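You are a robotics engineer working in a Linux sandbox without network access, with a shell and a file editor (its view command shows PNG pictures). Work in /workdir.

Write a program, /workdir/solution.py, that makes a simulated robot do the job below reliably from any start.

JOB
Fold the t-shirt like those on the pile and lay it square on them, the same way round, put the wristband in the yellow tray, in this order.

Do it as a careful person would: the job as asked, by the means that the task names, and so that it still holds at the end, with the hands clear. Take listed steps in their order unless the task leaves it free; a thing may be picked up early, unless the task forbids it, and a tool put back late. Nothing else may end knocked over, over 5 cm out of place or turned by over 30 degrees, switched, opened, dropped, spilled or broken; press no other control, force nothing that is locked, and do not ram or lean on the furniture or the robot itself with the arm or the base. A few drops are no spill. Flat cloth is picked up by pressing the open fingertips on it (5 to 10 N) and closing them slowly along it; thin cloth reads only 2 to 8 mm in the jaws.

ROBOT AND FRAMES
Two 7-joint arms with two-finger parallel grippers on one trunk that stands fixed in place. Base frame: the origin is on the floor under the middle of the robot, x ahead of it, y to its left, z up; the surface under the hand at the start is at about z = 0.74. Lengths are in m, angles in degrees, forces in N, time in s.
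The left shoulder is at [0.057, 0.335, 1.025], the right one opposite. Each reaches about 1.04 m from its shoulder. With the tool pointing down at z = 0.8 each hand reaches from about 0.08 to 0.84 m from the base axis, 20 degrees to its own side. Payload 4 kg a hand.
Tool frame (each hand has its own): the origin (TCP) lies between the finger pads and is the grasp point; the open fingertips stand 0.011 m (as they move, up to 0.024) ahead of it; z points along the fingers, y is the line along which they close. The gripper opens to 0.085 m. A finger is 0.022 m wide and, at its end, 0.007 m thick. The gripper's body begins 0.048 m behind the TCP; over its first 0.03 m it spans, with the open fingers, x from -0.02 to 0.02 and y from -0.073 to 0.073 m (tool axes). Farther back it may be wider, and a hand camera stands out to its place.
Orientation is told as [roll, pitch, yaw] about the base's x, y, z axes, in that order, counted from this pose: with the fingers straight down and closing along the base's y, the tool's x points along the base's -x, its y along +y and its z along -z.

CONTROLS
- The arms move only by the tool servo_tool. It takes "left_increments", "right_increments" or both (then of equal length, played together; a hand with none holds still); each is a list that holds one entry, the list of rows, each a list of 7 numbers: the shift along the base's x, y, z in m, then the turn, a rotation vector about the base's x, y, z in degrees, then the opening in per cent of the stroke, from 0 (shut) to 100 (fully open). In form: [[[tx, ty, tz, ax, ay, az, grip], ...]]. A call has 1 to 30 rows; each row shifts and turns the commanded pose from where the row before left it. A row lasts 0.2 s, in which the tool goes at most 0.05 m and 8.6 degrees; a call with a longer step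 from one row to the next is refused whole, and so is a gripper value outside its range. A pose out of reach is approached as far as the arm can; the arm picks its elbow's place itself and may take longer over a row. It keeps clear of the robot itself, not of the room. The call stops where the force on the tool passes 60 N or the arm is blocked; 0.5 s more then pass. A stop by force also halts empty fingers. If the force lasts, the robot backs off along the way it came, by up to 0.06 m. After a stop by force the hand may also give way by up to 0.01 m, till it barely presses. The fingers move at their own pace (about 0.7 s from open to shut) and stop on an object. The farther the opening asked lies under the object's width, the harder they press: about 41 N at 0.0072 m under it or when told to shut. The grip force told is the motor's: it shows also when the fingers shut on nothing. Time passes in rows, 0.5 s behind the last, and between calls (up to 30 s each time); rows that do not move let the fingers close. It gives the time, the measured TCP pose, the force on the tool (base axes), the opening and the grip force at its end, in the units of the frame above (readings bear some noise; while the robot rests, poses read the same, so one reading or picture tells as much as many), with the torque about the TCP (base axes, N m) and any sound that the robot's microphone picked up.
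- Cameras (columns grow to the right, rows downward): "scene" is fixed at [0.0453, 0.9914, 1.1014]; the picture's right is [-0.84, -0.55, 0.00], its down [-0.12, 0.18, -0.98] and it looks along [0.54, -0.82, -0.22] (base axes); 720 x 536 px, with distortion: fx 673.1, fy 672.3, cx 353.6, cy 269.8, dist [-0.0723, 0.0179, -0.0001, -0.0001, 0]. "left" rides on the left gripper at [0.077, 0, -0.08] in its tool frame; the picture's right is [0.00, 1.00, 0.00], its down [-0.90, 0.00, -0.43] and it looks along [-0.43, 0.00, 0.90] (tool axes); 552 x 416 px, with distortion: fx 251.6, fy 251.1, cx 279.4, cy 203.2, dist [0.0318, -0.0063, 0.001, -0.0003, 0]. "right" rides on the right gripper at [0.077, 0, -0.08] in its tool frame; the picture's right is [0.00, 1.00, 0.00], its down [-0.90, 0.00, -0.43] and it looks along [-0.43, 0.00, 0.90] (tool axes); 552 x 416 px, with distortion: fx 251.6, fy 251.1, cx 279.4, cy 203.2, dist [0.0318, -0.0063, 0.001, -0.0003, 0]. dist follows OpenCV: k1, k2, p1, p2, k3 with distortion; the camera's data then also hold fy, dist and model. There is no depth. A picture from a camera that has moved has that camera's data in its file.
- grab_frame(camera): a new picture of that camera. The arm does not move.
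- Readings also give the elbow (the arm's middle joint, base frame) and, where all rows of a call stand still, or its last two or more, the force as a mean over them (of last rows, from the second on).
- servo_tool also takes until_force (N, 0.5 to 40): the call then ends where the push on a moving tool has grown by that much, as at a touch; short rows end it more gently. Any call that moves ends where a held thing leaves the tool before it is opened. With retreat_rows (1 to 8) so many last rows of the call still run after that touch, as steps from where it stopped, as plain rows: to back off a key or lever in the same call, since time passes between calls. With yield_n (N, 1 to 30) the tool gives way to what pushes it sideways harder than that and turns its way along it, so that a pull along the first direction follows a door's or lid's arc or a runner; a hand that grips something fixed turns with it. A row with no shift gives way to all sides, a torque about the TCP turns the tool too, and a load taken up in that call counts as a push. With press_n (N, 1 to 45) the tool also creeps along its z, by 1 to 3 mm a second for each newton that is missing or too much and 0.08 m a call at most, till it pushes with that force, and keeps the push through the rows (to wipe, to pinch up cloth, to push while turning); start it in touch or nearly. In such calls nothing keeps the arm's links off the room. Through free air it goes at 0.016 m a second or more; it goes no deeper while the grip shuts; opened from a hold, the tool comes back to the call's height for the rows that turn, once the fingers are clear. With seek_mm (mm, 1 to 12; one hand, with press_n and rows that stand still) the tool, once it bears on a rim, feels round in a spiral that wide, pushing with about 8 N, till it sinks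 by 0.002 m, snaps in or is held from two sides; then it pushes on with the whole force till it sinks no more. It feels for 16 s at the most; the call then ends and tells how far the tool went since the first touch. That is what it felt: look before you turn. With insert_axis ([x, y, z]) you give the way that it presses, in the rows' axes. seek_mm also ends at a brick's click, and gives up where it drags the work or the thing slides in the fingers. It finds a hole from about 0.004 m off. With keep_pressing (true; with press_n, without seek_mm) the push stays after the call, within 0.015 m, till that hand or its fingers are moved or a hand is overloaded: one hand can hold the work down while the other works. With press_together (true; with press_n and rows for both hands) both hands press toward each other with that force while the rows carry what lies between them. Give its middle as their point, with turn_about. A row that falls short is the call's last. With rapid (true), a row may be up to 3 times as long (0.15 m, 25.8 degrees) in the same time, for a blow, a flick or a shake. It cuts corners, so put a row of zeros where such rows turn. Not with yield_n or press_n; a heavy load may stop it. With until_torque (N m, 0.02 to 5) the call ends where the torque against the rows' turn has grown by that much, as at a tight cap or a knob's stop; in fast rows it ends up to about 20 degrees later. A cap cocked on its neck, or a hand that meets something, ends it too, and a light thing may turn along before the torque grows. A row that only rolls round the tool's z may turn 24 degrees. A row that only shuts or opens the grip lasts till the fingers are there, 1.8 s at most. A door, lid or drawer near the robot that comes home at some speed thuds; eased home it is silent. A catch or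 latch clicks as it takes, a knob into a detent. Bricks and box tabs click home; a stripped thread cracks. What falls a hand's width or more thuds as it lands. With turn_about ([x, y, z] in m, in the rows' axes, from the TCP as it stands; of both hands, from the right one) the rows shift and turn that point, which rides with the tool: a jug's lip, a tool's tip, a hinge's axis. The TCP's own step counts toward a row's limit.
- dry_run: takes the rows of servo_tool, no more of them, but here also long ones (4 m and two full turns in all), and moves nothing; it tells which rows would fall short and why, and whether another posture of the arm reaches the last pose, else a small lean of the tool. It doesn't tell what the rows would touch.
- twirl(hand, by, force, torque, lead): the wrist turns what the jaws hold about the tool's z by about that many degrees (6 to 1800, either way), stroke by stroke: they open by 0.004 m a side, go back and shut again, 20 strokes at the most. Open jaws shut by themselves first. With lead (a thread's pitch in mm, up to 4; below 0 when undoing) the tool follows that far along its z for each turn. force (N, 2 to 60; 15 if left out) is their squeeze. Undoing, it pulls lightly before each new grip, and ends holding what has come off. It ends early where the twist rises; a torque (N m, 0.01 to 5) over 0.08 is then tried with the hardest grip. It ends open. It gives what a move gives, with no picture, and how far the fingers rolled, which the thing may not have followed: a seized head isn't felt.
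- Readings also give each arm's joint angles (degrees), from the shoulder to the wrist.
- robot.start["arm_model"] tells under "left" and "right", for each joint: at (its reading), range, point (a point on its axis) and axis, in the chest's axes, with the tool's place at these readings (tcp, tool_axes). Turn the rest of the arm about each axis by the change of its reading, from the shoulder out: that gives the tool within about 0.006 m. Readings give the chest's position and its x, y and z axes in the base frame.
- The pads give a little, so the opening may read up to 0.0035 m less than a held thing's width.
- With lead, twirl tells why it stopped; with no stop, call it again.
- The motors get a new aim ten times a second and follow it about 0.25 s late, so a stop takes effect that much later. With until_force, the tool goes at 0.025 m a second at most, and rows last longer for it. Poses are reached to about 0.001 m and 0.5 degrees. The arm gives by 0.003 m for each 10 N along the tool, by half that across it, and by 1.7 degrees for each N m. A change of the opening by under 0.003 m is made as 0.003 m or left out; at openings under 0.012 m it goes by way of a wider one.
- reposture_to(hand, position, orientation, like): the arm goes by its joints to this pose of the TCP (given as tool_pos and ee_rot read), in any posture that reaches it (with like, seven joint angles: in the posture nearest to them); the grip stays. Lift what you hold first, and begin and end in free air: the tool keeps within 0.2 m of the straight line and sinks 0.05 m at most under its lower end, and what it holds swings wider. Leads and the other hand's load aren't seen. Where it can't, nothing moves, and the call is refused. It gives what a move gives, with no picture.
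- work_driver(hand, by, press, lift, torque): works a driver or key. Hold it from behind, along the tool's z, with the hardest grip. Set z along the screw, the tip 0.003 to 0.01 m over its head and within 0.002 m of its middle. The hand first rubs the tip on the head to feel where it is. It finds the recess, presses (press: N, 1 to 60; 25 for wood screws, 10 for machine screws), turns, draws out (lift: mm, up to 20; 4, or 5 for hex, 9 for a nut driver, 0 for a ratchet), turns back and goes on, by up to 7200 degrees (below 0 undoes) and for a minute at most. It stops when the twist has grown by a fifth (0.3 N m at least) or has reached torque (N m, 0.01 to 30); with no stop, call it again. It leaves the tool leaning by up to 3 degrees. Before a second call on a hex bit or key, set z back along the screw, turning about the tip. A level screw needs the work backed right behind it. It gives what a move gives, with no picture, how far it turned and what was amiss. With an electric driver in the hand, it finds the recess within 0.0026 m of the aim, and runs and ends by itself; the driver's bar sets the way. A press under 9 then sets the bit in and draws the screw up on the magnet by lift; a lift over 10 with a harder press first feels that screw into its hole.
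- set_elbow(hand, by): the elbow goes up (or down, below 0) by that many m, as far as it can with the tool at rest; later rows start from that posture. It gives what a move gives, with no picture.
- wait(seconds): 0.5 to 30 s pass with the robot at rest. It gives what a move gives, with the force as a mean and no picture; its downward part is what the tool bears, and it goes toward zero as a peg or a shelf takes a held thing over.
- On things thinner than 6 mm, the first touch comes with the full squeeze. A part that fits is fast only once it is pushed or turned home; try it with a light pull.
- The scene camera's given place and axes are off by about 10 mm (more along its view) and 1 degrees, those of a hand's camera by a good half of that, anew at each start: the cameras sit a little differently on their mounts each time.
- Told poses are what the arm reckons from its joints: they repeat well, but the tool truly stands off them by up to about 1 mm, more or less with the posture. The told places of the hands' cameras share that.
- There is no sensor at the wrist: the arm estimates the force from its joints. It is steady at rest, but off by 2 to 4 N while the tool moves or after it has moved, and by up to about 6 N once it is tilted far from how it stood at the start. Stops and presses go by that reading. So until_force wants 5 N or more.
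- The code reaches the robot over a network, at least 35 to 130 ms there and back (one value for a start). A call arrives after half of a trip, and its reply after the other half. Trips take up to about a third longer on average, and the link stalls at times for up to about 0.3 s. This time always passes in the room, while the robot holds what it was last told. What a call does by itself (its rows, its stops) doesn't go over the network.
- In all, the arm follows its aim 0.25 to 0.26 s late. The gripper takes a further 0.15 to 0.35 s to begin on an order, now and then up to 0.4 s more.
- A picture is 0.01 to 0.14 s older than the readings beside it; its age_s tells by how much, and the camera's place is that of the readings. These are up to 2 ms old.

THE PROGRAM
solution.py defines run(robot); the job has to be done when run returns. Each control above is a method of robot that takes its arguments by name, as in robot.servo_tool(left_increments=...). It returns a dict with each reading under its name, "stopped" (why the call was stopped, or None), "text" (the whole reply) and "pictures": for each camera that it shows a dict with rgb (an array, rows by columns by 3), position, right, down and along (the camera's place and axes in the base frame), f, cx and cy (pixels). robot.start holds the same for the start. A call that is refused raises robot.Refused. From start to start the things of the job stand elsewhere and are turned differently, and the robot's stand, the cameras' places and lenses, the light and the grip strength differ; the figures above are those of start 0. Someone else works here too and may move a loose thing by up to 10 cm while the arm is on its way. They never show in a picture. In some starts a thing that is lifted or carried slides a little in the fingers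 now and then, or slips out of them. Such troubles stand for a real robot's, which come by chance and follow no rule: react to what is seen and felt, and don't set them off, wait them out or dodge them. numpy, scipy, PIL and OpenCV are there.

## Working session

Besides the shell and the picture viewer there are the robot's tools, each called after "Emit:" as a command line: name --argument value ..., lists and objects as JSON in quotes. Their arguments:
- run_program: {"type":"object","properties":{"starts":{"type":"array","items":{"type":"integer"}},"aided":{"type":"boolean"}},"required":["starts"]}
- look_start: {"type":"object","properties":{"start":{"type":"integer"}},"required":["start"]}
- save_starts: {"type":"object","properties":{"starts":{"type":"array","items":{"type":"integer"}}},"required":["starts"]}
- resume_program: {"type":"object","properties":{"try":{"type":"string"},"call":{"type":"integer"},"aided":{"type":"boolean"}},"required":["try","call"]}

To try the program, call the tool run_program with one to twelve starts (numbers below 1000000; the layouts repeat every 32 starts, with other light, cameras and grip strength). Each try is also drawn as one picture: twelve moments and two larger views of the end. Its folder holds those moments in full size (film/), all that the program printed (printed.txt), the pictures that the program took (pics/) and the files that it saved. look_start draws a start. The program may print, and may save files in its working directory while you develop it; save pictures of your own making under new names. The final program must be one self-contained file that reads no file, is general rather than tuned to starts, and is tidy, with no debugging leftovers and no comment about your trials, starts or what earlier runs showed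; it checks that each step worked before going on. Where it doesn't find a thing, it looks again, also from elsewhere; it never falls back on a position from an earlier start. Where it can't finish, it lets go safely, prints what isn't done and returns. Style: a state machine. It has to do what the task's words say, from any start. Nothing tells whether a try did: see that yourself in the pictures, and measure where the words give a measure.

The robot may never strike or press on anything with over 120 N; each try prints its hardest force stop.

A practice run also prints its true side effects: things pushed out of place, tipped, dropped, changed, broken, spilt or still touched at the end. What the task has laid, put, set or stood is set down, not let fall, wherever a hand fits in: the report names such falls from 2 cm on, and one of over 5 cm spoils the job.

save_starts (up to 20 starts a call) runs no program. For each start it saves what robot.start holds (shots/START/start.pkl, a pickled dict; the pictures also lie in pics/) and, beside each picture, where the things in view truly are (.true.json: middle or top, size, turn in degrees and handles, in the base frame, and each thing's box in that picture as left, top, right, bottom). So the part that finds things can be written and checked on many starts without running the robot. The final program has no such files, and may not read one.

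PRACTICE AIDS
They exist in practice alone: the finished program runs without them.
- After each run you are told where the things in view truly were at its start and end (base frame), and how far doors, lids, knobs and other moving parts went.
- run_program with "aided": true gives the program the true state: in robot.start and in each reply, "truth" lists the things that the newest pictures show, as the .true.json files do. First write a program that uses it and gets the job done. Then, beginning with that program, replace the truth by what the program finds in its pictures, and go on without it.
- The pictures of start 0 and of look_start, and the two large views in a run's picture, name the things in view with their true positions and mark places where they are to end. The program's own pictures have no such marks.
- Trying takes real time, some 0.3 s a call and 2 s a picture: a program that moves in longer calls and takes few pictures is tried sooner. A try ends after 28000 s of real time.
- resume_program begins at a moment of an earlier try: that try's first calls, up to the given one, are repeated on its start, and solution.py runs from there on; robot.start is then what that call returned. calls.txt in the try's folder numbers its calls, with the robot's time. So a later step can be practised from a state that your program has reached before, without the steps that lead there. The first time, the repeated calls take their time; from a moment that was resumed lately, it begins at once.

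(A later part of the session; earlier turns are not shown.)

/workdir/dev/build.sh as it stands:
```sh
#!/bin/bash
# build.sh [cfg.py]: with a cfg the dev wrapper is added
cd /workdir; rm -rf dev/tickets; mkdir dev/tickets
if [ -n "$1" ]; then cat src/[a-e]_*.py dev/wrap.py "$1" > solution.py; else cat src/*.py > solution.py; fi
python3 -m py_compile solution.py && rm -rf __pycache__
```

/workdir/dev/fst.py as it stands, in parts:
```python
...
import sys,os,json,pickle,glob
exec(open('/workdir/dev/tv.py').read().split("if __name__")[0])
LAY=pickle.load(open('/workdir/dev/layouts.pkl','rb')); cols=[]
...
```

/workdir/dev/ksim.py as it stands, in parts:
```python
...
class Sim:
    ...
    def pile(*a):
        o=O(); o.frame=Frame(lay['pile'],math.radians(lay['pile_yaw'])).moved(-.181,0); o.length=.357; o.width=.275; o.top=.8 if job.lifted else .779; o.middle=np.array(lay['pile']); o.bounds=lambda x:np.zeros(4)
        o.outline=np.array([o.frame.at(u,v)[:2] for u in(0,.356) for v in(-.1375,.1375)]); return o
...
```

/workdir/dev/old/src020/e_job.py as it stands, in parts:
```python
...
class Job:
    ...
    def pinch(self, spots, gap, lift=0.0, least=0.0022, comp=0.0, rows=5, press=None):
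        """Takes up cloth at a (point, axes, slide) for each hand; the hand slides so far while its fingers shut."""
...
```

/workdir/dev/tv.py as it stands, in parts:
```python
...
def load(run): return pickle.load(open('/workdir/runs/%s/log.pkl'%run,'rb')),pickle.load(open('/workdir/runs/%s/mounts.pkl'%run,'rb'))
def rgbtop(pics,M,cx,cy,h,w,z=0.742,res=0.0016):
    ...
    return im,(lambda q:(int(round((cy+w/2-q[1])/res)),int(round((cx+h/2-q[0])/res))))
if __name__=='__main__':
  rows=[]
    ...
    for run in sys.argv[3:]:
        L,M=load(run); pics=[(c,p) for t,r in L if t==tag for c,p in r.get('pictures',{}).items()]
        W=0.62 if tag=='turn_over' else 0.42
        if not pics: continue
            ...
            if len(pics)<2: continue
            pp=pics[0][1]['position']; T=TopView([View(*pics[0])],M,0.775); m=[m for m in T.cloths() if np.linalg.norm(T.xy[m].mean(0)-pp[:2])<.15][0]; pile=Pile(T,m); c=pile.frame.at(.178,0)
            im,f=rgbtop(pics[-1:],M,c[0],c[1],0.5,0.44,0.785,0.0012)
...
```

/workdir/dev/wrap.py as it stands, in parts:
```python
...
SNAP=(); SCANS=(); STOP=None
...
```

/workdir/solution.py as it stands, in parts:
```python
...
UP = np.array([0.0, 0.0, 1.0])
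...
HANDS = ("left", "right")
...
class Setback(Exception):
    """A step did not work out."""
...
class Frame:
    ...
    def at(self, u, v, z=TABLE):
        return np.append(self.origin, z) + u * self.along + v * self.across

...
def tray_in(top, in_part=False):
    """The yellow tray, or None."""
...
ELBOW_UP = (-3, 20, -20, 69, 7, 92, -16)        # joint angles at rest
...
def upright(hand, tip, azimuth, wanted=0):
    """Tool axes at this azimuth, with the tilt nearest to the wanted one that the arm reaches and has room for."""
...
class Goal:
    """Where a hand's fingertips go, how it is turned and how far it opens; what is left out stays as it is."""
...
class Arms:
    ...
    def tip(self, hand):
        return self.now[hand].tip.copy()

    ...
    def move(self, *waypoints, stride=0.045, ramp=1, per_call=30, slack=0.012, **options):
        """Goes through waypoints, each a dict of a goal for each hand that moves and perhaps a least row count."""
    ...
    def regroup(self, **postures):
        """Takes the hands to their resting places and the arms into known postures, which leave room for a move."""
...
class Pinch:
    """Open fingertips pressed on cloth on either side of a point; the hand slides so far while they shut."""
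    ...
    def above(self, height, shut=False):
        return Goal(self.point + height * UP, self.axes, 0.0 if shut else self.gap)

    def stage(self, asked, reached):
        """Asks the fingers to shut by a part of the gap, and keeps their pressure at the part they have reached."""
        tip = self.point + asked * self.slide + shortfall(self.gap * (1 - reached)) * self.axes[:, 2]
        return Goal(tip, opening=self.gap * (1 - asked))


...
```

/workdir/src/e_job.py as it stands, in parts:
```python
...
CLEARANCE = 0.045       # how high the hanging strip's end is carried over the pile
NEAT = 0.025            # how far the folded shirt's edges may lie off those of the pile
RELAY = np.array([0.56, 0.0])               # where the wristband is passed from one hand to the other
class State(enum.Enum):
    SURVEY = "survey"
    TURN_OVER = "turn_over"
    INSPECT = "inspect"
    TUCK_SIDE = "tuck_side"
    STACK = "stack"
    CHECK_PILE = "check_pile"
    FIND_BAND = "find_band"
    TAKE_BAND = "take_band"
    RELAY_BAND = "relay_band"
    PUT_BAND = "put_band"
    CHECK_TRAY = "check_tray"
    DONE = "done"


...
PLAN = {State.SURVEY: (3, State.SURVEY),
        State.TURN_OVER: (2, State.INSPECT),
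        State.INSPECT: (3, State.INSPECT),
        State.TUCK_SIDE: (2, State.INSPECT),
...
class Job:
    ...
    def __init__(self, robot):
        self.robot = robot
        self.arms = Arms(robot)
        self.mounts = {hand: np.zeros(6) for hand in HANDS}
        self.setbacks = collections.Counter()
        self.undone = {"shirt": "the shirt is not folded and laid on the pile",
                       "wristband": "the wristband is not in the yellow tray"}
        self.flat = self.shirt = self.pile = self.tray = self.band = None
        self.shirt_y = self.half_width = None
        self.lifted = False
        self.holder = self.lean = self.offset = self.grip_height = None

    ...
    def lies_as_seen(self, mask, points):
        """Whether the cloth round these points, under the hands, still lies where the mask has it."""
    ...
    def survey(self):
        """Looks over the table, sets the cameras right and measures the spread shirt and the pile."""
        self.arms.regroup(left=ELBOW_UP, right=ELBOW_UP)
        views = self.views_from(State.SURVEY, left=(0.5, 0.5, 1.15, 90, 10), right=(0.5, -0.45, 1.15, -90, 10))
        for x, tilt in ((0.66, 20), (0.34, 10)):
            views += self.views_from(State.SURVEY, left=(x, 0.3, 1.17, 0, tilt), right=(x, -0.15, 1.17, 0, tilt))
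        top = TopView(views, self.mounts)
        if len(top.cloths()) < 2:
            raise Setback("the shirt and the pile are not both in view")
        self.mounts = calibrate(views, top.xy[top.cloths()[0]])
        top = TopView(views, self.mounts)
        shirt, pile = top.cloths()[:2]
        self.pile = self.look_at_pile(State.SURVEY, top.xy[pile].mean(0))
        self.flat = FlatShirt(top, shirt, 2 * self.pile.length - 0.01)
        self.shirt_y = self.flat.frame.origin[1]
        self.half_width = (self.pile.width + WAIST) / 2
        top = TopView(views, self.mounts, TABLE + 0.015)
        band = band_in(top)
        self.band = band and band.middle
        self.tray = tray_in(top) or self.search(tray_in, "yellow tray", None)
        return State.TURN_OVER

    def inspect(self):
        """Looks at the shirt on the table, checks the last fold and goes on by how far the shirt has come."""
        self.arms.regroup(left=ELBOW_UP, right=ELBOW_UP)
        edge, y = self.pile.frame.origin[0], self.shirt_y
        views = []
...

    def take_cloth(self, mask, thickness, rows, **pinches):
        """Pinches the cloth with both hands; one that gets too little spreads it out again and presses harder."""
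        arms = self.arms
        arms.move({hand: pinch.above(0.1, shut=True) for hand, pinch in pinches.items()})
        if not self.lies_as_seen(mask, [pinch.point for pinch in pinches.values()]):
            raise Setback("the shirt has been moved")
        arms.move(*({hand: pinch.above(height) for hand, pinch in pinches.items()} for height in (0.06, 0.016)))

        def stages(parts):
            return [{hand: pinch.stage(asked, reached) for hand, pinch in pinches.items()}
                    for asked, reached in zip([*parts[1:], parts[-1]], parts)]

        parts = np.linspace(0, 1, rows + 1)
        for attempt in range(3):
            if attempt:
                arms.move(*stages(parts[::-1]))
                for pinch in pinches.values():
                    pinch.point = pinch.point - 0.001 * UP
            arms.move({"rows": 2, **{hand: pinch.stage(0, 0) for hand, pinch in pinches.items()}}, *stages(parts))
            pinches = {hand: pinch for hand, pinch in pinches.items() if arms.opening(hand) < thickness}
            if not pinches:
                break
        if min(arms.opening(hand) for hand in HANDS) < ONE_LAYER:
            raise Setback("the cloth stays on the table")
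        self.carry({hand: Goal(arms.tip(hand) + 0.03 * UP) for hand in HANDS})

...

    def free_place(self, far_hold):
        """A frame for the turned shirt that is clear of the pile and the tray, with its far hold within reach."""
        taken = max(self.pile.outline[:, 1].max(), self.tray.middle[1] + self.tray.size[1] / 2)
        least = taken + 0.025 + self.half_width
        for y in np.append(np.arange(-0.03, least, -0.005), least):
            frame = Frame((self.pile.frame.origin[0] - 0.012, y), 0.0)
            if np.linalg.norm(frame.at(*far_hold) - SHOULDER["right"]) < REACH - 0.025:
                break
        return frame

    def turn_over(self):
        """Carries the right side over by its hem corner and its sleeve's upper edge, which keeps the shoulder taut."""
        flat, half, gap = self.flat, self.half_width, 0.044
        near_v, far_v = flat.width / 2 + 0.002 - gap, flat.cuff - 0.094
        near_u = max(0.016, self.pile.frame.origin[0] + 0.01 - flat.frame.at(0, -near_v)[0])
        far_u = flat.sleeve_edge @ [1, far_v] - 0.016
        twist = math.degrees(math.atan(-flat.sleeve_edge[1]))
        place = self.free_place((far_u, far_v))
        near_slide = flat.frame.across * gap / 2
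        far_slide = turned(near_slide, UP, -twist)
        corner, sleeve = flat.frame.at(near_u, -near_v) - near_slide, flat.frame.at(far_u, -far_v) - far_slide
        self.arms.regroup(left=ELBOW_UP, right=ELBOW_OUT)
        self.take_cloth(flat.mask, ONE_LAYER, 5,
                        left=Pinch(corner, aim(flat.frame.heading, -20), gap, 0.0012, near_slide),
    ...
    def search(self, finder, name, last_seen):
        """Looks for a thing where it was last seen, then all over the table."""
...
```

View /workdir/view/a.png

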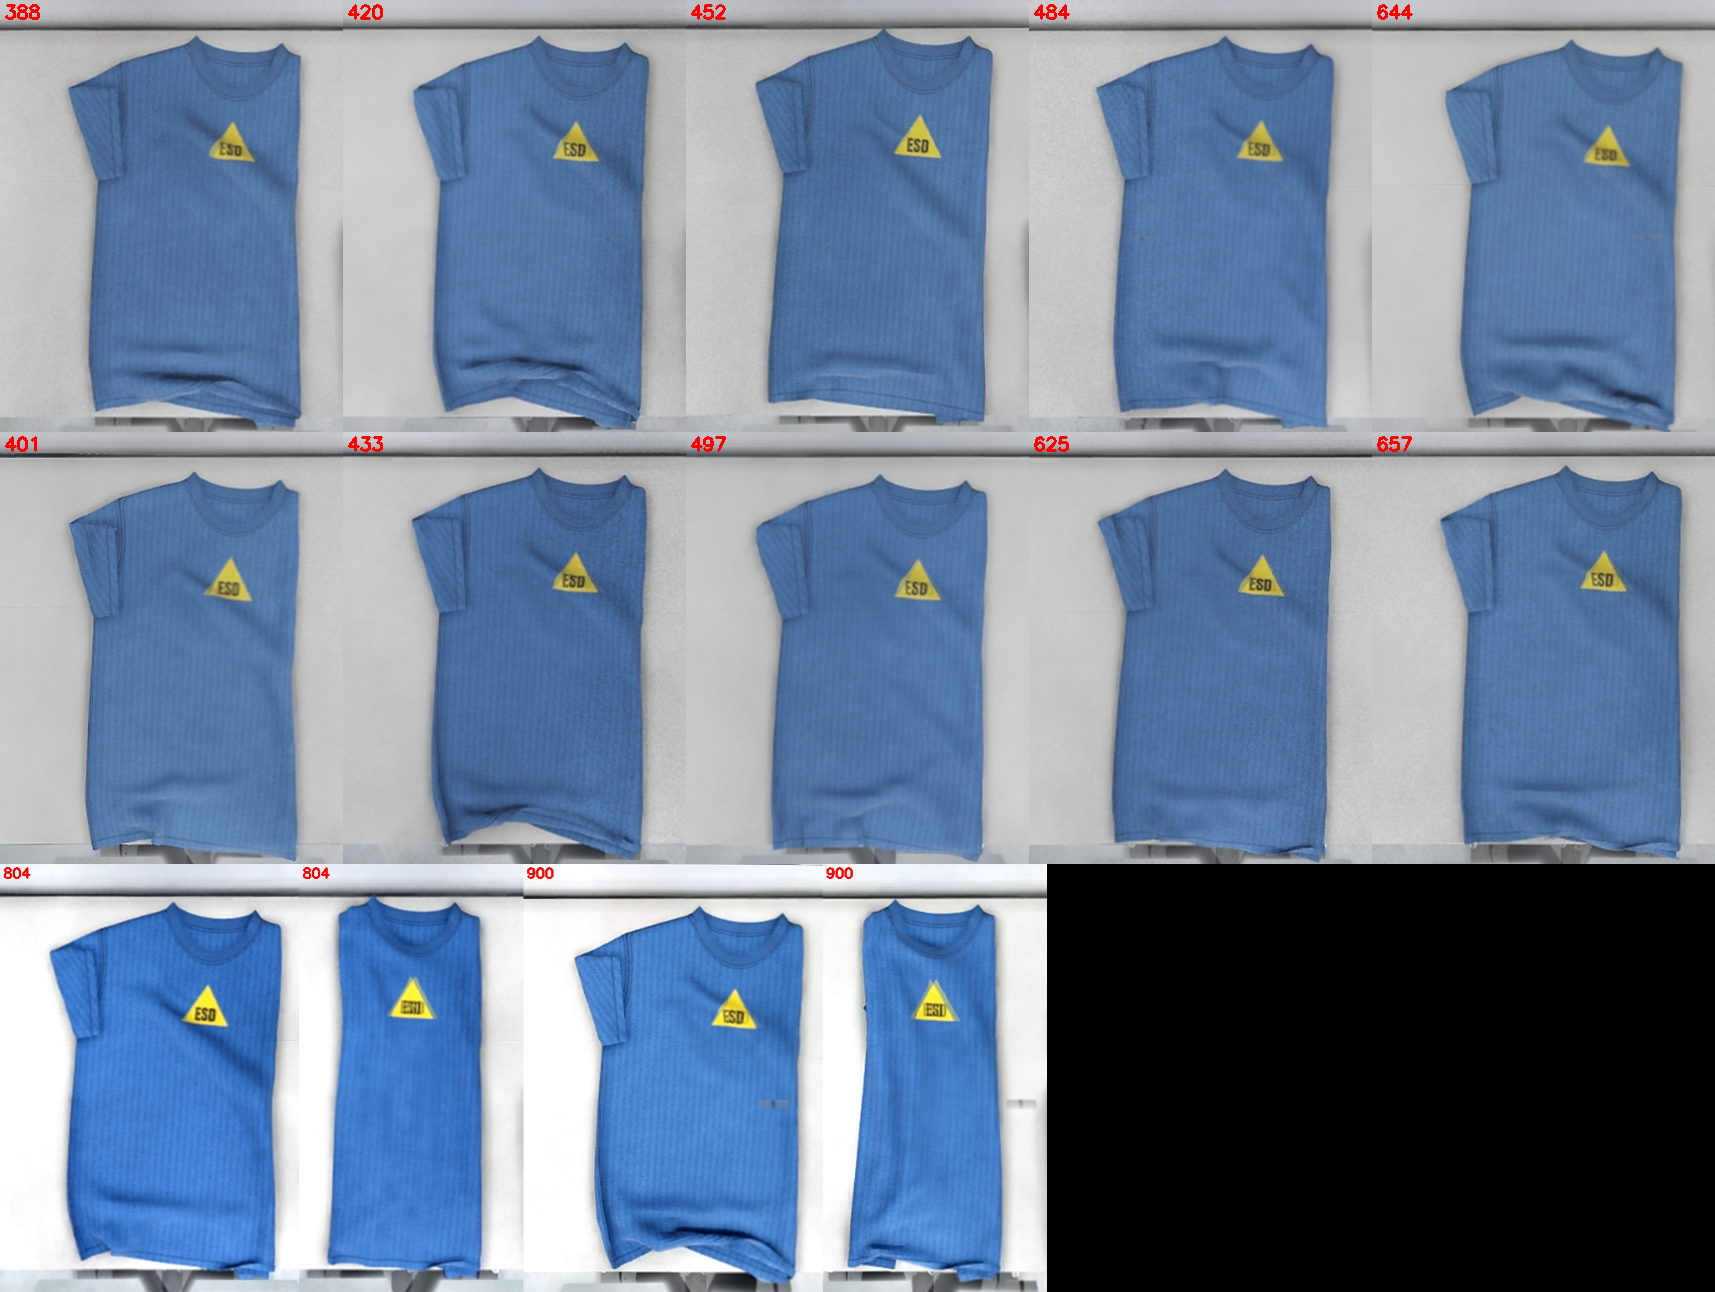

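View /workdir/runs/039_start900/film/03_57s.png

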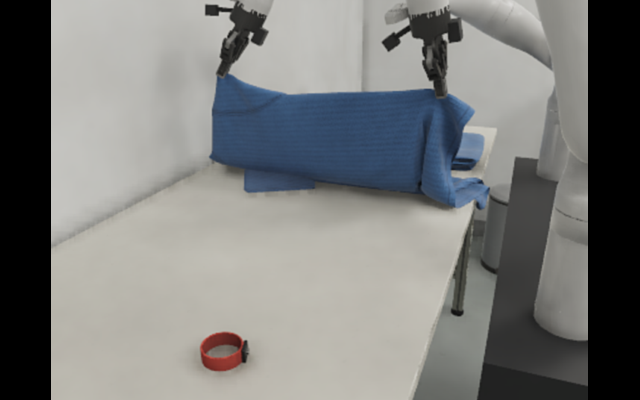

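```bash
cd /workdir; python3 - <<'EOF'
p='src/e_job.py'; s=open(p).read()
s=s.replace('''    SURVEY = "survey"
''','''    SURVEY = "survey"
    DRAW_IN = "draw_in"
''')
s=s.replace('''        State.TURN_OVER: (2, State.INSPECT),
''','''        State.DRAW_IN: (2, State.SURVEY),
        State.TURN_OVER: (2, State.INSPECT),
''')
s=s.replace('''NEAT = 0.025 ''','''DRAW = (0.085, 0.2, 0.03, 0.001)
NEAT = 0.025 ''')
s=s.replace('''        self.lifted = False
''','''        self.draws = 0
        self.lifted = False
''')
s=s.replace('''        self.tray = tray_in(top) or self.search(tray_in, "yellow tray", None)
        return State.TURN_OVER
''','''        self.tray = tray_in(top) or self.search(tray_in, "yellow tray", None)
        return State.DRAW_IN if self.overhang() > 0.035 and self.draws < 2 else State.TURN_OVER

    def overhang(self):
        """How far the spread shirt's right hem corner hangs over the table's edge, along which the pile lies."""
        return self.pile.frame.origin[0] - self.flat.frame.at(0, -self.flat.width / 2)[0]
''')
old=s[s.index("    def take_cloth(self"):s.index("        def stages(parts):")]
new='''    def reach_for(self, mask, pinches):
        """Brings the open fingers close over the cloth, after making sure that it still lies where it was seen."""
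        self.arms.move({hand: pinch.above(0.1, shut=True) for hand, pinch in pinches.items()})
        if not self.lies_as_seen(mask, [pinch.point for pinch in pinches.values()]):
            raise Setback("the shirt has been moved")
        self.arms.move(*({hand: pinch.above(height) for hand, pinch in pinches.items()} for height in (0.06, 0.016)))

    def take_cloth(self, mask, thickness, rows, **pinches):
        """Pinches the cloth with both hands; one that gets too little spreads it out again and presses harder."""
        arms = self.arms
        self.reach_for(mask, pinches)

'''
s=s.replace(old,new)
s=s.replace('''    def free_place(self, far_hold):''','''    def draw_in(self):
        """Slides the shirt wholly onto the table, with the fingertips pressed on its shoulders."""
        arms, frame = self.arms, self.flat.frame
        shift = (self.overhang() - 0.015) * frame.along
        spots = {hand: frame.at(self.flat.length - DRAW[0], v) for hand, v in zip(HANDS, (DRAW[1], -DRAW[1]))}
        presses = {hand: Pinch(spot, upright(hand, spot + shift, frame.heading), DRAW[2], DRAW[3])
                   for hand, spot in spots.items()}
        arms.regroup(left=ELBOW_UP, right=ELBOW_UP)
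        self.reach_for(self.flat.mask, presses)
        self.draws += 1
        arms.move({"rows": 2, **{hand: press.stage(0, 0) for hand, press in presses.items()}},
                  {"rows": 6, **{hand: Goal(press.stage(0, 0).tip + shift) for hand, press in presses.items()}})
        arms.move({hand: Goal(arms.tip(hand) + 0.04 * UP) for hand in HANDS})
        return State.SURVEY

    def free_place(self, far_hold):''')
open(p,'w').write(s)
EOF
cat > dev/cfg.py <<'EOF'
SCANS=(); SNAP=(); STOP='tuck_side'
def VARIANT(n): return dict(DRAW=[(0.085,0.2,0.03,0.001),(0.07,0.14,0.03,0.001),(0.11,0.24,0.03,0.001)][n//32%3])
EOF
python3 - <<'EOF'
import re
s=open('/workdir/dev/ksim.py').read()
s=s.replace("        return State.TURN_OVER\n","        return State.DRAW_IN if job.overhang()>.035 and not job.draws else State.TURN_OVER\n")
open('/workdir/dev/ksim.py','w').write(s)
EOF
dev/build.sh; awk 'length>120' solution.py; python3 dev/ksim.py -draw 4; python3 dev/ksim.py 17 29 25; dev/build.sh dev/cfg.py
```

```text
draw  6 [0.5  0.25 1.12] [ -6  20 -26  69   9  92 -18] sw12 | [ 0.5  -0.25  1.12] [  6  19  -6  70   2  92 -12] sw2 | 0.41 fore fore
draw  1 [0.5  0.25 1.12] [ -6  20 -26  69   9  92 -18] sw12 | [ 0.5  -0.25  1.12] [  6  19  -6  70   2  92 -12] sw2 | 0.41 fore fore
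draw 10 [0.81 0.35 0.86] [ -9  58 -20  51  20  54  -6] sw18 | [ 0.79 -0.05  0.86] [ 27  58   3  53  15  45 -36] sw0 | 0.31 wrist wrist
draw  2 [0.81 0.35 0.78] [ -9  64 -18  55  21  45  -7] sw17 | [ 0.79 -0.05  0.78] [ 27  64   4  56  16  36 -39] sw-2 | 0.31 wrist wrist
draw  8 [0.86 0.34 0.76] [ -6  74 -19  34  20  55  -3] sw20 | [ 0.84 -0.06  0.76] [ 24  73   2  38  14  45 -34] sw0 | 0.31 wrist wrist
draw  1 [0.86 0.34 0.8 ] [ -6  71 -20  33  20  59  -3] sw20 | [ 0.84 -0.06  0.8 ] [ 24  70   1  37  14  48 -33] sw0 | 0.31 wrist wrist
 4 t208 draw 0.31 w-w lim 17r6 j6 34 P0.32 | turn 0.09 f-u lim 15r6 j6 31 P0.27 | tuck 0.13 w-u lim 7l4 j6 -3 P0.23 | stac -0.00 c-w lim 1r6 j6 24 P0.25
17 t212 draw 0.31 w-w lim 16r6 j6 43 P0.32 | turn 0.09 f-u lim 15l4 j6 28 P0.27 | tuck 0.14 w-u lim 8l4 j6 0 P0.22 | stac 0.01 c-w lim 2r6 j6 25 P0.25
29 t183 turn 0.08 f-u lim 13l4 j6 25 P0.26 | tuck 0.13 w-u lim 7l4 j6 -2 P0.23 | stac 0.00 c-w lim 2r6 j6 24 P0.25
25 t181 turn 0.08 f-u lim 7l4 j6 24 P0.21 | tuck 0.14 w-u lim 7l4 j6 0 P0.20 | stac 0.00 c-w lim 4r6 j6 24 P0.25
```

```bash
cd /workdir && sed -i 's/upright(hand, spot + shift, frame.heading), DRAW/upright(hand, spot + shift, frame.heading, 15), DRAW/' src/e_job.py && dev/build.sh dev/cfg.py && grep -n "DRAW\[" solution.py
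```

```text
833:        spots = {hand: frame.at(self.flat.length - DRAW[0], v) for hand, v in zip(HANDS, (DRAW[1], -DRAW[1]))}
834:        presses = {hand: Pinch(spot, upright(hand, spot + shift, frame.heading, 15), DRAW[2], DRAW[3])
```

Emit:
run_program --starts '[932,964,996,945,977,1009]'

```text
start 932: the program ran to its end; ended at 110 s after 67 calls; force stops 0; side effects: none; picture: runs/040_start932/film.png
truly, at the start (base frame, m): blue antistatic t-shirt middle [0.56, 0.155, 0.741], its own corners (two of the hem, then the upper outer ends) [[0.213, -0.075, 0.697], [0.217, 0.414, 0.716], [0.756, 0.51, 0.741], [0.727, -0.214, 0.741]], the middle of its top edge [0.872, 0.143, 0.742], 100% lying open; wristband middle [0.468, 0.57, 0.75], turned -70.0 degrees; yellow tray top [0.695, -0.36, 0.744], turned -90.0 degrees; folded blue t-shirt middle [0.429, -0.406, 0.769], turned -87.0 degrees; folded blue t-shirt middle [0.446, -0.41, 0.749], turned -90.0 degrees
truly, at the end (base frame, m): blue antistatic t-shirt middle [0.599, -0.015, 0.744], its own corners (two of the hem, then the upper outer ends) [[0.253, 0.197, 0.75], [0.218, -0.106, 0.734], [0.758, 0.031, 0.741], [0.835, 0.173, 0.746]], the middle of its top edge [0.9, -0.078, 0.742], 73% lying open; wristband middle [0.468, 0.57, 0.75], turned -70.0 degrees; yellow tray top [0.695, -0.36, 0.744], turned -90.0 degrees; folded blue t-shirt middle [0.429, -0.406, 0.769], turned -87.0 degrees; folded blue t-shirt middle [0.446, -0.41, 0.749], turned -90.0 degrees; yellow tray middle [0.695, -0.36, 0.752], turned -90.0 degrees
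Not done: the shirt is not folded and laid on the pile; the wristband is not in the yellow tray.

start 964: the program ran to its end; ended at 112 s after 67 calls; force stops 0; side effects: none; picture: runs/040_start964/film.png
truly, at the start (base frame, m): blue antistatic t-shirt middle [0.56, 0.155, 0.741], its own corners (two of the hem, then the upper outer ends) [[0.213, -0.075, 0.697], [0.217, 0.414, 0.716], [0.756, 0.51, 0.741], [0.727, -0.214, 0.741]], the middle of its top edge [0.872, 0.143, 0.742], 100% lying open; wristband middle [0.468, 0.57, 0.75], turned -70.0 degrees; yellow tray top [0.695, -0.36, 0.744], turned -90.0 degrees; folded blue t-shirt middle [0.429, -0.406, 0.769], turned -87.0 degrees; folded blue t-shirt middle [0.446, -0.41, 0.749], turned -90.0 degrees
truly, at the end (base frame, m): blue antistatic t-shirt middle [0.599, -0.01, 0.744], its own corners (two of the hem, then the upper outer ends) [[0.252, 0.197, 0.754], [0.219, -0.096, 0.735], [0.76, 0.041, 0.741], [0.832, 0.171, 0.747]], the middle of its top edge [0.904, -0.072, 0.742], 73% lying open; wristband middle [0.468, 0.57, 0.75], turned -70.0 degrees; yellow tray top [0.695, -0.36, 0.744], turned -90.0 degrees; folded blue t-shirt middle [0.429, -0.406, 0.769], turned -87.0 degrees; folded blue t-shirt middle [0.446, -0.41, 0.749], turned -90.0 degrees; yellow tray middle [0.695, -0.36, 0.752], turned -90.0 degrees
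Not done: the shirt is not folded and laid on the pile; the wristband is not in the yellow tray.

start 996: the program ran to its end; ended at 112 s after 67 calls; force stops 0; side effects: none; picture: runs/040_start996/film.png
truly, at the start (base frame, m): blue antistatic t-shirt middle [0.56, 0.155, 0.741], its own corners (two of the hem, then the upper outer ends) [[0.213, -0.075, 0.697], [0.217, 0.414, 0.716], [0.756, 0.51, 0.741], [0.727, -0.214, 0.741]], the middle of its top edge [0.872, 0.143, 0.742], 100% lying open; wristband middle [0.468, 0.57, 0.75], turned -70.0 degrees; yellow tray top [0.695, -0.36, 0.744], turned -90.0 degrees; folded blue t-shirt middle [0.429, -0.406, 0.769], turned -87.0 degrees; folded blue t-shirt middle [0.446, -0.41, 0.749], turned -90.0 degrees
truly, at the end (base frame, m): blue antistatic t-shirt middle [0.594, -0.007, 0.744], its own corners (two of the hem, then the upper outer ends) [[0.249, 0.194, 0.757], [0.215, -0.085, 0.731], [0.756, 0.046, 0.741], [0.827, 0.165, 0.748]], the middle of its top edge [0.897, -0.071, 0.742], 72% lying open; wristband middle [0.468, 0.57, 0.75], turned -70.0 degrees; yellow tray top [0.695, -0.36, 0.744], turned -90.0 degrees; folded blue t-shirt middle [0.429, -0.406, 0.769], turned -87.0 degrees; folded blue t-shirt middle [0.446, -0.41, 0.749], turned -90.0 degrees; yellow tray middle [0.695, -0.36, 0.752], turned -90.0 degrees
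Not done: the shirt is not folded and laid on the pile; the wristband is not in the yellow tray.

start 945: the program ran to its end; ended at 117 s after 67 calls; force stops 0; side effects: none; picture: runs/040_start945/film.png
truly, at the start (base frame, m): blue antistatic t-shirt middle [0.566, 0.114, 0.741], its own corners (two of the hem, then the upper outer ends) [[0.214, -0.115, 0.702], [0.216, 0.377, 0.725], [0.764, 0.468, 0.741], [0.731, -0.256, 0.741]], the middle of its top edge [0.878, 0.1, 0.742], 100% lying open; wristband middle [0.691, 0.598, 0.75], turned 48.0 degrees; yellow tray top [0.695, -0.41, 0.744], turned -90.0 degrees; folded blue t-shirt middle [0.42, -0.442, 0.769], turned -89.0 degrees; folded blue t-shirt middle [0.438, -0.449, 0.749], turned -92.0 degrees
truly, at the end (base frame, m): blue antistatic t-shirt middle [0.589, -0.002, 0.744], its own corners (two of the hem, then the upper outer ends) [[0.244, 0.209, 0.752], [0.213, -0.104, 0.723], [0.747, 0.046, 0.741], [0.825, 0.189, 0.746]], the middle of its top edge [0.888, -0.063, 0.742], 74% lying open; wristband middle [0.691, 0.598, 0.75], turned 48.0 degrees; yellow tray top [0.695, -0.41, 0.744], turned -90.0 degrees; folded blue t-shirt middle [0.42, -0.442, 0.769], turned -89.0 degrees; folded blue t-shirt middle [0.438, -0.449, 0.749], turned -92.0 degrees
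Not done: the shirt is not folded and laid on the pile; the wristband is not in the yellow tray.

start 977: the program ran to its end; ended at 113 s after 67 calls; force stops 0; side effects: none; picture: runs/040_start977/film.png
truly, at the start (base frame, m): blue antistatic t-shirt middle [0.566, 0.114, 0.741], its own corners (two of the hem, then the upper outer ends) [[0.214, -0.115, 0.702], [0.216, 0.377, 0.725], [0.764, 0.468, 0.741], [0.731, -0.256, 0.741]], the middle of its top edge [0.878, 0.1, 0.742], 100% lying open; wristband middle [0.691, 0.598, 0.75], turned 48.0 degrees; yellow tray top [0.695, -0.41, 0.744], turned -90.0 degrees; folded blue t-shirt middle [0.42, -0.442, 0.769], turned -89.0 degrees; folded blue t-shirt middle [0.438, -0.449, 0.749], turned -92.0 degrees; yellow tray middle [0.695, -0.41, 0.752], turned -90.0 degrees
truly, at the end (base frame, m): blue antistatic t-shirt middle [0.588, 0.009, 0.744], its own corners (two of the hem, then the upper outer ends) [[0.243, 0.214, 0.746], [0.214, -0.079, 0.721], [0.749, 0.056, 0.741], [0.824, 0.192, 0.745]], the middle of its top edge [0.89, -0.054, 0.742], 73% lying open; wristband middle [0.691, 0.598, 0.75], turned 48.0 degrees; yellow tray top [0.695, -0.41, 0.744], turned -90.0 degrees; folded blue t-shirt middle [0.42, -0.442, 0.769], turned -89.0 degrees; folded blue t-shirt middle [0.438, -0.449, 0.749], turned -92.0 degrees
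Not done: the shirt is not folded and laid on the pile; the wristband is not in the yellow tray.

start 1009: the program ran to its end; ended at 110 s after 67 calls; force stops 0; side effects: none; picture: runs/040_start1009/film.png
truly, at the start (base frame, m): blue antistatic t-shirt middle [0.566, 0.114, 0.741], its own corners (two of the hem, then the upper outer ends) [[0.214, -0.115, 0.702], [0.216, 0.377, 0.725], [0.764, 0.468, 0.741], [0.731, -0.256, 0.741]], the middle of its top edge [0.878, 0.1, 0.742], 100% lying open; wristband middle [0.691, 0.598, 0.75], turned 48.0 degrees; yellow tray top [0.695, -0.41, 0.744], turned -90.0 degrees; folded blue t-shirt middle [0.42, -0.442, 0.769], turned -89.0 degrees; folded blue t-shirt middle [0.438, -0.449, 0.749], turned -92.0 degrees; yellow tray middle [0.695, -0.41, 0.752], turned -90.0 degrees
truly, at the end (base frame, m): blue antistatic t-shirt middle [0.582, 0.005, 0.744], its own corners (two of the hem, then the upper outer ends) [[0.236, 0.211, 0.754], [0.211, -0.081, 0.718], [0.746, 0.056, 0.741], [0.818, 0.18, 0.747]], the middle of its top edge [0.88, -0.061, 0.742], 72% lying open; wristband middle [0.691, 0.598, 0.75], turned 48.0 degrees; yellow tray top [0.695, -0.41, 0.744], turned -90.0 degrees; folded blue t-shirt middle [0.42, -0.442, 0.769], turned -89.0 degrees; folded blue t-shirt middle [0.438, -0.449, 0.749], turned -92.0 degrees
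Not done: the shirt is not folded and laid on the pile; the wristband is not in the yellow tray.
```

```bash
cd /workdir; grep -A2 "draw_in n=8" runs/040*/trace.txt | cut -c1-150; cat > dev/drw.py <<'EOF'
import sys
exec(open('/workdir/dev/tv.py').read().split("if __name__")[0])
cols=[]
for run in sys.argv[2:]:
    L,M=load(run); pics=[(c,p) for t,r in L if t=='survey' for c,p in r.get('pictures',{}).items()][-8:-2]
    f=pickle.load(open('/workdir/runs/%s/state_survey.pkl'%run,'rb')); o=f['flat'][2]['frame'][2]
    print(run,'hem',np.round(o['origin'],3),round(o['heading'],1),'pile',np.round(f['pile'][2]['frame'][2]['origin'],3),'cuff %.3f'%f['flat'][2]['cuff'],np.round(f['flat'][2]['sleeve_edge'],3),'w %.3f'%f['flat'][2]['width'])
    a,_=rgbtop(pics,M,.58,o['origin'][1],.8,.84,res=.0018)
    pics=[(c,p) for t,r in L if t=='turn_over' for c,p in r.get('pictures',{}).items()][-4:]; c=np.mean([p['position'] for _,p in pics],0)
    b,_=rgbtop(pics,M,.58,c[1]+.03,.8,.56,res=.0018); im=np.clip((np.hstack([a,b]).astype('f4')-40)*1.5,0,255).astype('u1'); cv2.putText(im,run.split('start')[1],(4,18),0,.6,(0,0,255),2); cols.append(im)
cols+=[cols[0]*0]*(len(cols)%2); cv2.imwrite(sys.argv[1],np.vstack([np.hstack(cols[i:i+2]) for i in range(0,len(cols),2)]))
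EOF
python3 dev/drw.py view/a.png 040_start964 040_start977 040_start996 040_start1009 040_start932 040_start945
```

```text
runs/040_start1009/trace.txt:#24/24 draw_in n=8 t=44.3 wall=72  
runs/040_start1009/trace.txt-     l [0.8722, 0.2403, 0.7679] F [-3.2, -0.2, 4.5] o 0.0301 0.7 [  3  73 -15  36  20  49 -12]
runs/040_start1009/trace.txt-     r [0.8559, -0.0381, 0.768] F [-1.0, -0.9, 5.1] o 0.0301 0.7 [ 24  74  -6  37  28  43 -42]
--
runs/040_start932/trace.txt:#24/24 draw_in n=8 t=44.8 wall=70  
runs/040_start932/trace.txt-     l [0.8483, 0.3846, 0.7666] F [-2.2, 1.9, 5.3] o 0.03 0.1 [ -9  74 -17  34  16  58   2]
runs/040_start932/trace.txt-     r [0.8274, -0.0951, 0.7671] F [-1.4, -0.7, 4.7] o 0.03 0.2 [ 17  73 -11  36  23  53 -32]
--
runs/040_start945/trace.txt:#24/24 draw_in n=8 t=48.1 wall=80  
runs/040_start945/trace.txt-     l [0.8375, 0.3443, 0.7674] F [-3.1, -0.4, 4.2] o 0.0299 0.5 [ -6  72 -17  36  18  58  -3]
runs/040_start945/trace.txt-     r [0.8158, -0.1334, 0.7673] F [-3.3, 0.9, 5.2] o 0.0299 0.0 [ 13  71 -12  38  20  56 -27]
--
runs/040_start964/trace.txt:#24/24 draw_in n=8 t=44.4 wall=79  
runs/040_start964/trace.txt-     l [0.8663, 0.3444, 0.7676] F [-3.6, 2.3, 5.4] o 0.03 0.8 [ -6  74 -17  34  18  54  -2]
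runs/040_start964/trace.txt-     r [0.8476, -0.0541, 0.768] F [-4.8, 0.7, 3.8] o 0.03 0.4 [ 22  73  -7  38  27  45 -40]
--
runs/040_start977/trace.txt:#24/24 draw_in n=8 t=46.3 wall=74  
runs/040_start977/trace.txt-     l [0.8571, 0.3019, 0.7673] F [-1.7, 1.3, 4.6] o 0.0301 0.4 [ -2  73 -17  34  19  56  -6]
runs/040_start977/trace.txt-     r [0.8359, -0.0979, 0.768] F [-3.2, 1.4, 3.7] o 0.0301 1.0 [ 18  72  -9  38  21  50 -32]
--
runs/040_start996/trace.txt:#24/24 draw_in n=8 t=45.5 wall=74  
runs/040_start996/trace.txt-     l [0.88, 0.2832, 0.7677] F [-3.4, -0.8, 4.2] o 0.0301 1.0 [ -1  74 -16  36  20  49  -9]
runs/040_start996/trace.txt-     r [0.8629, 0.0052, 0.7674] F [-2.3, 0.2, 5.4] o 0.0301 0.0 [ 29  76   0  38  34  37 -53]
040_start964 hem [0.236 0.171] -2.3 pile [ 0.246 -0.414] cuff 0.376 [ 0.789 -0.63 ] w 0.497
040_start977 hem [0.227 0.13 ] -2.6 pile [ 0.239 -0.447] cuff 0.378 [ 0.783 -0.62 ] w 0.498
040_start996 hem [0.243 0.169] -2.2 pile [ 0.248 -0.415] cuff 0.374 [ 0.787 -0.646] w 0.493
040_start1009 hem [0.237 0.131] -2.6 pile [ 0.239 -0.447] cuff 0.377 [ 0.791 -0.66 ] w 0.496
040_start932 hem [0.24  0.168] -2.3 pile [ 0.249 -0.415] cuff 0.377 [ 0.782 -0.607] w 0.499
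040_start945 hem [0.228 0.132] -2.5 pile [ 0.239 -0.446] cuff 0.381 [ 0.786 -0.614] w 0.499
```

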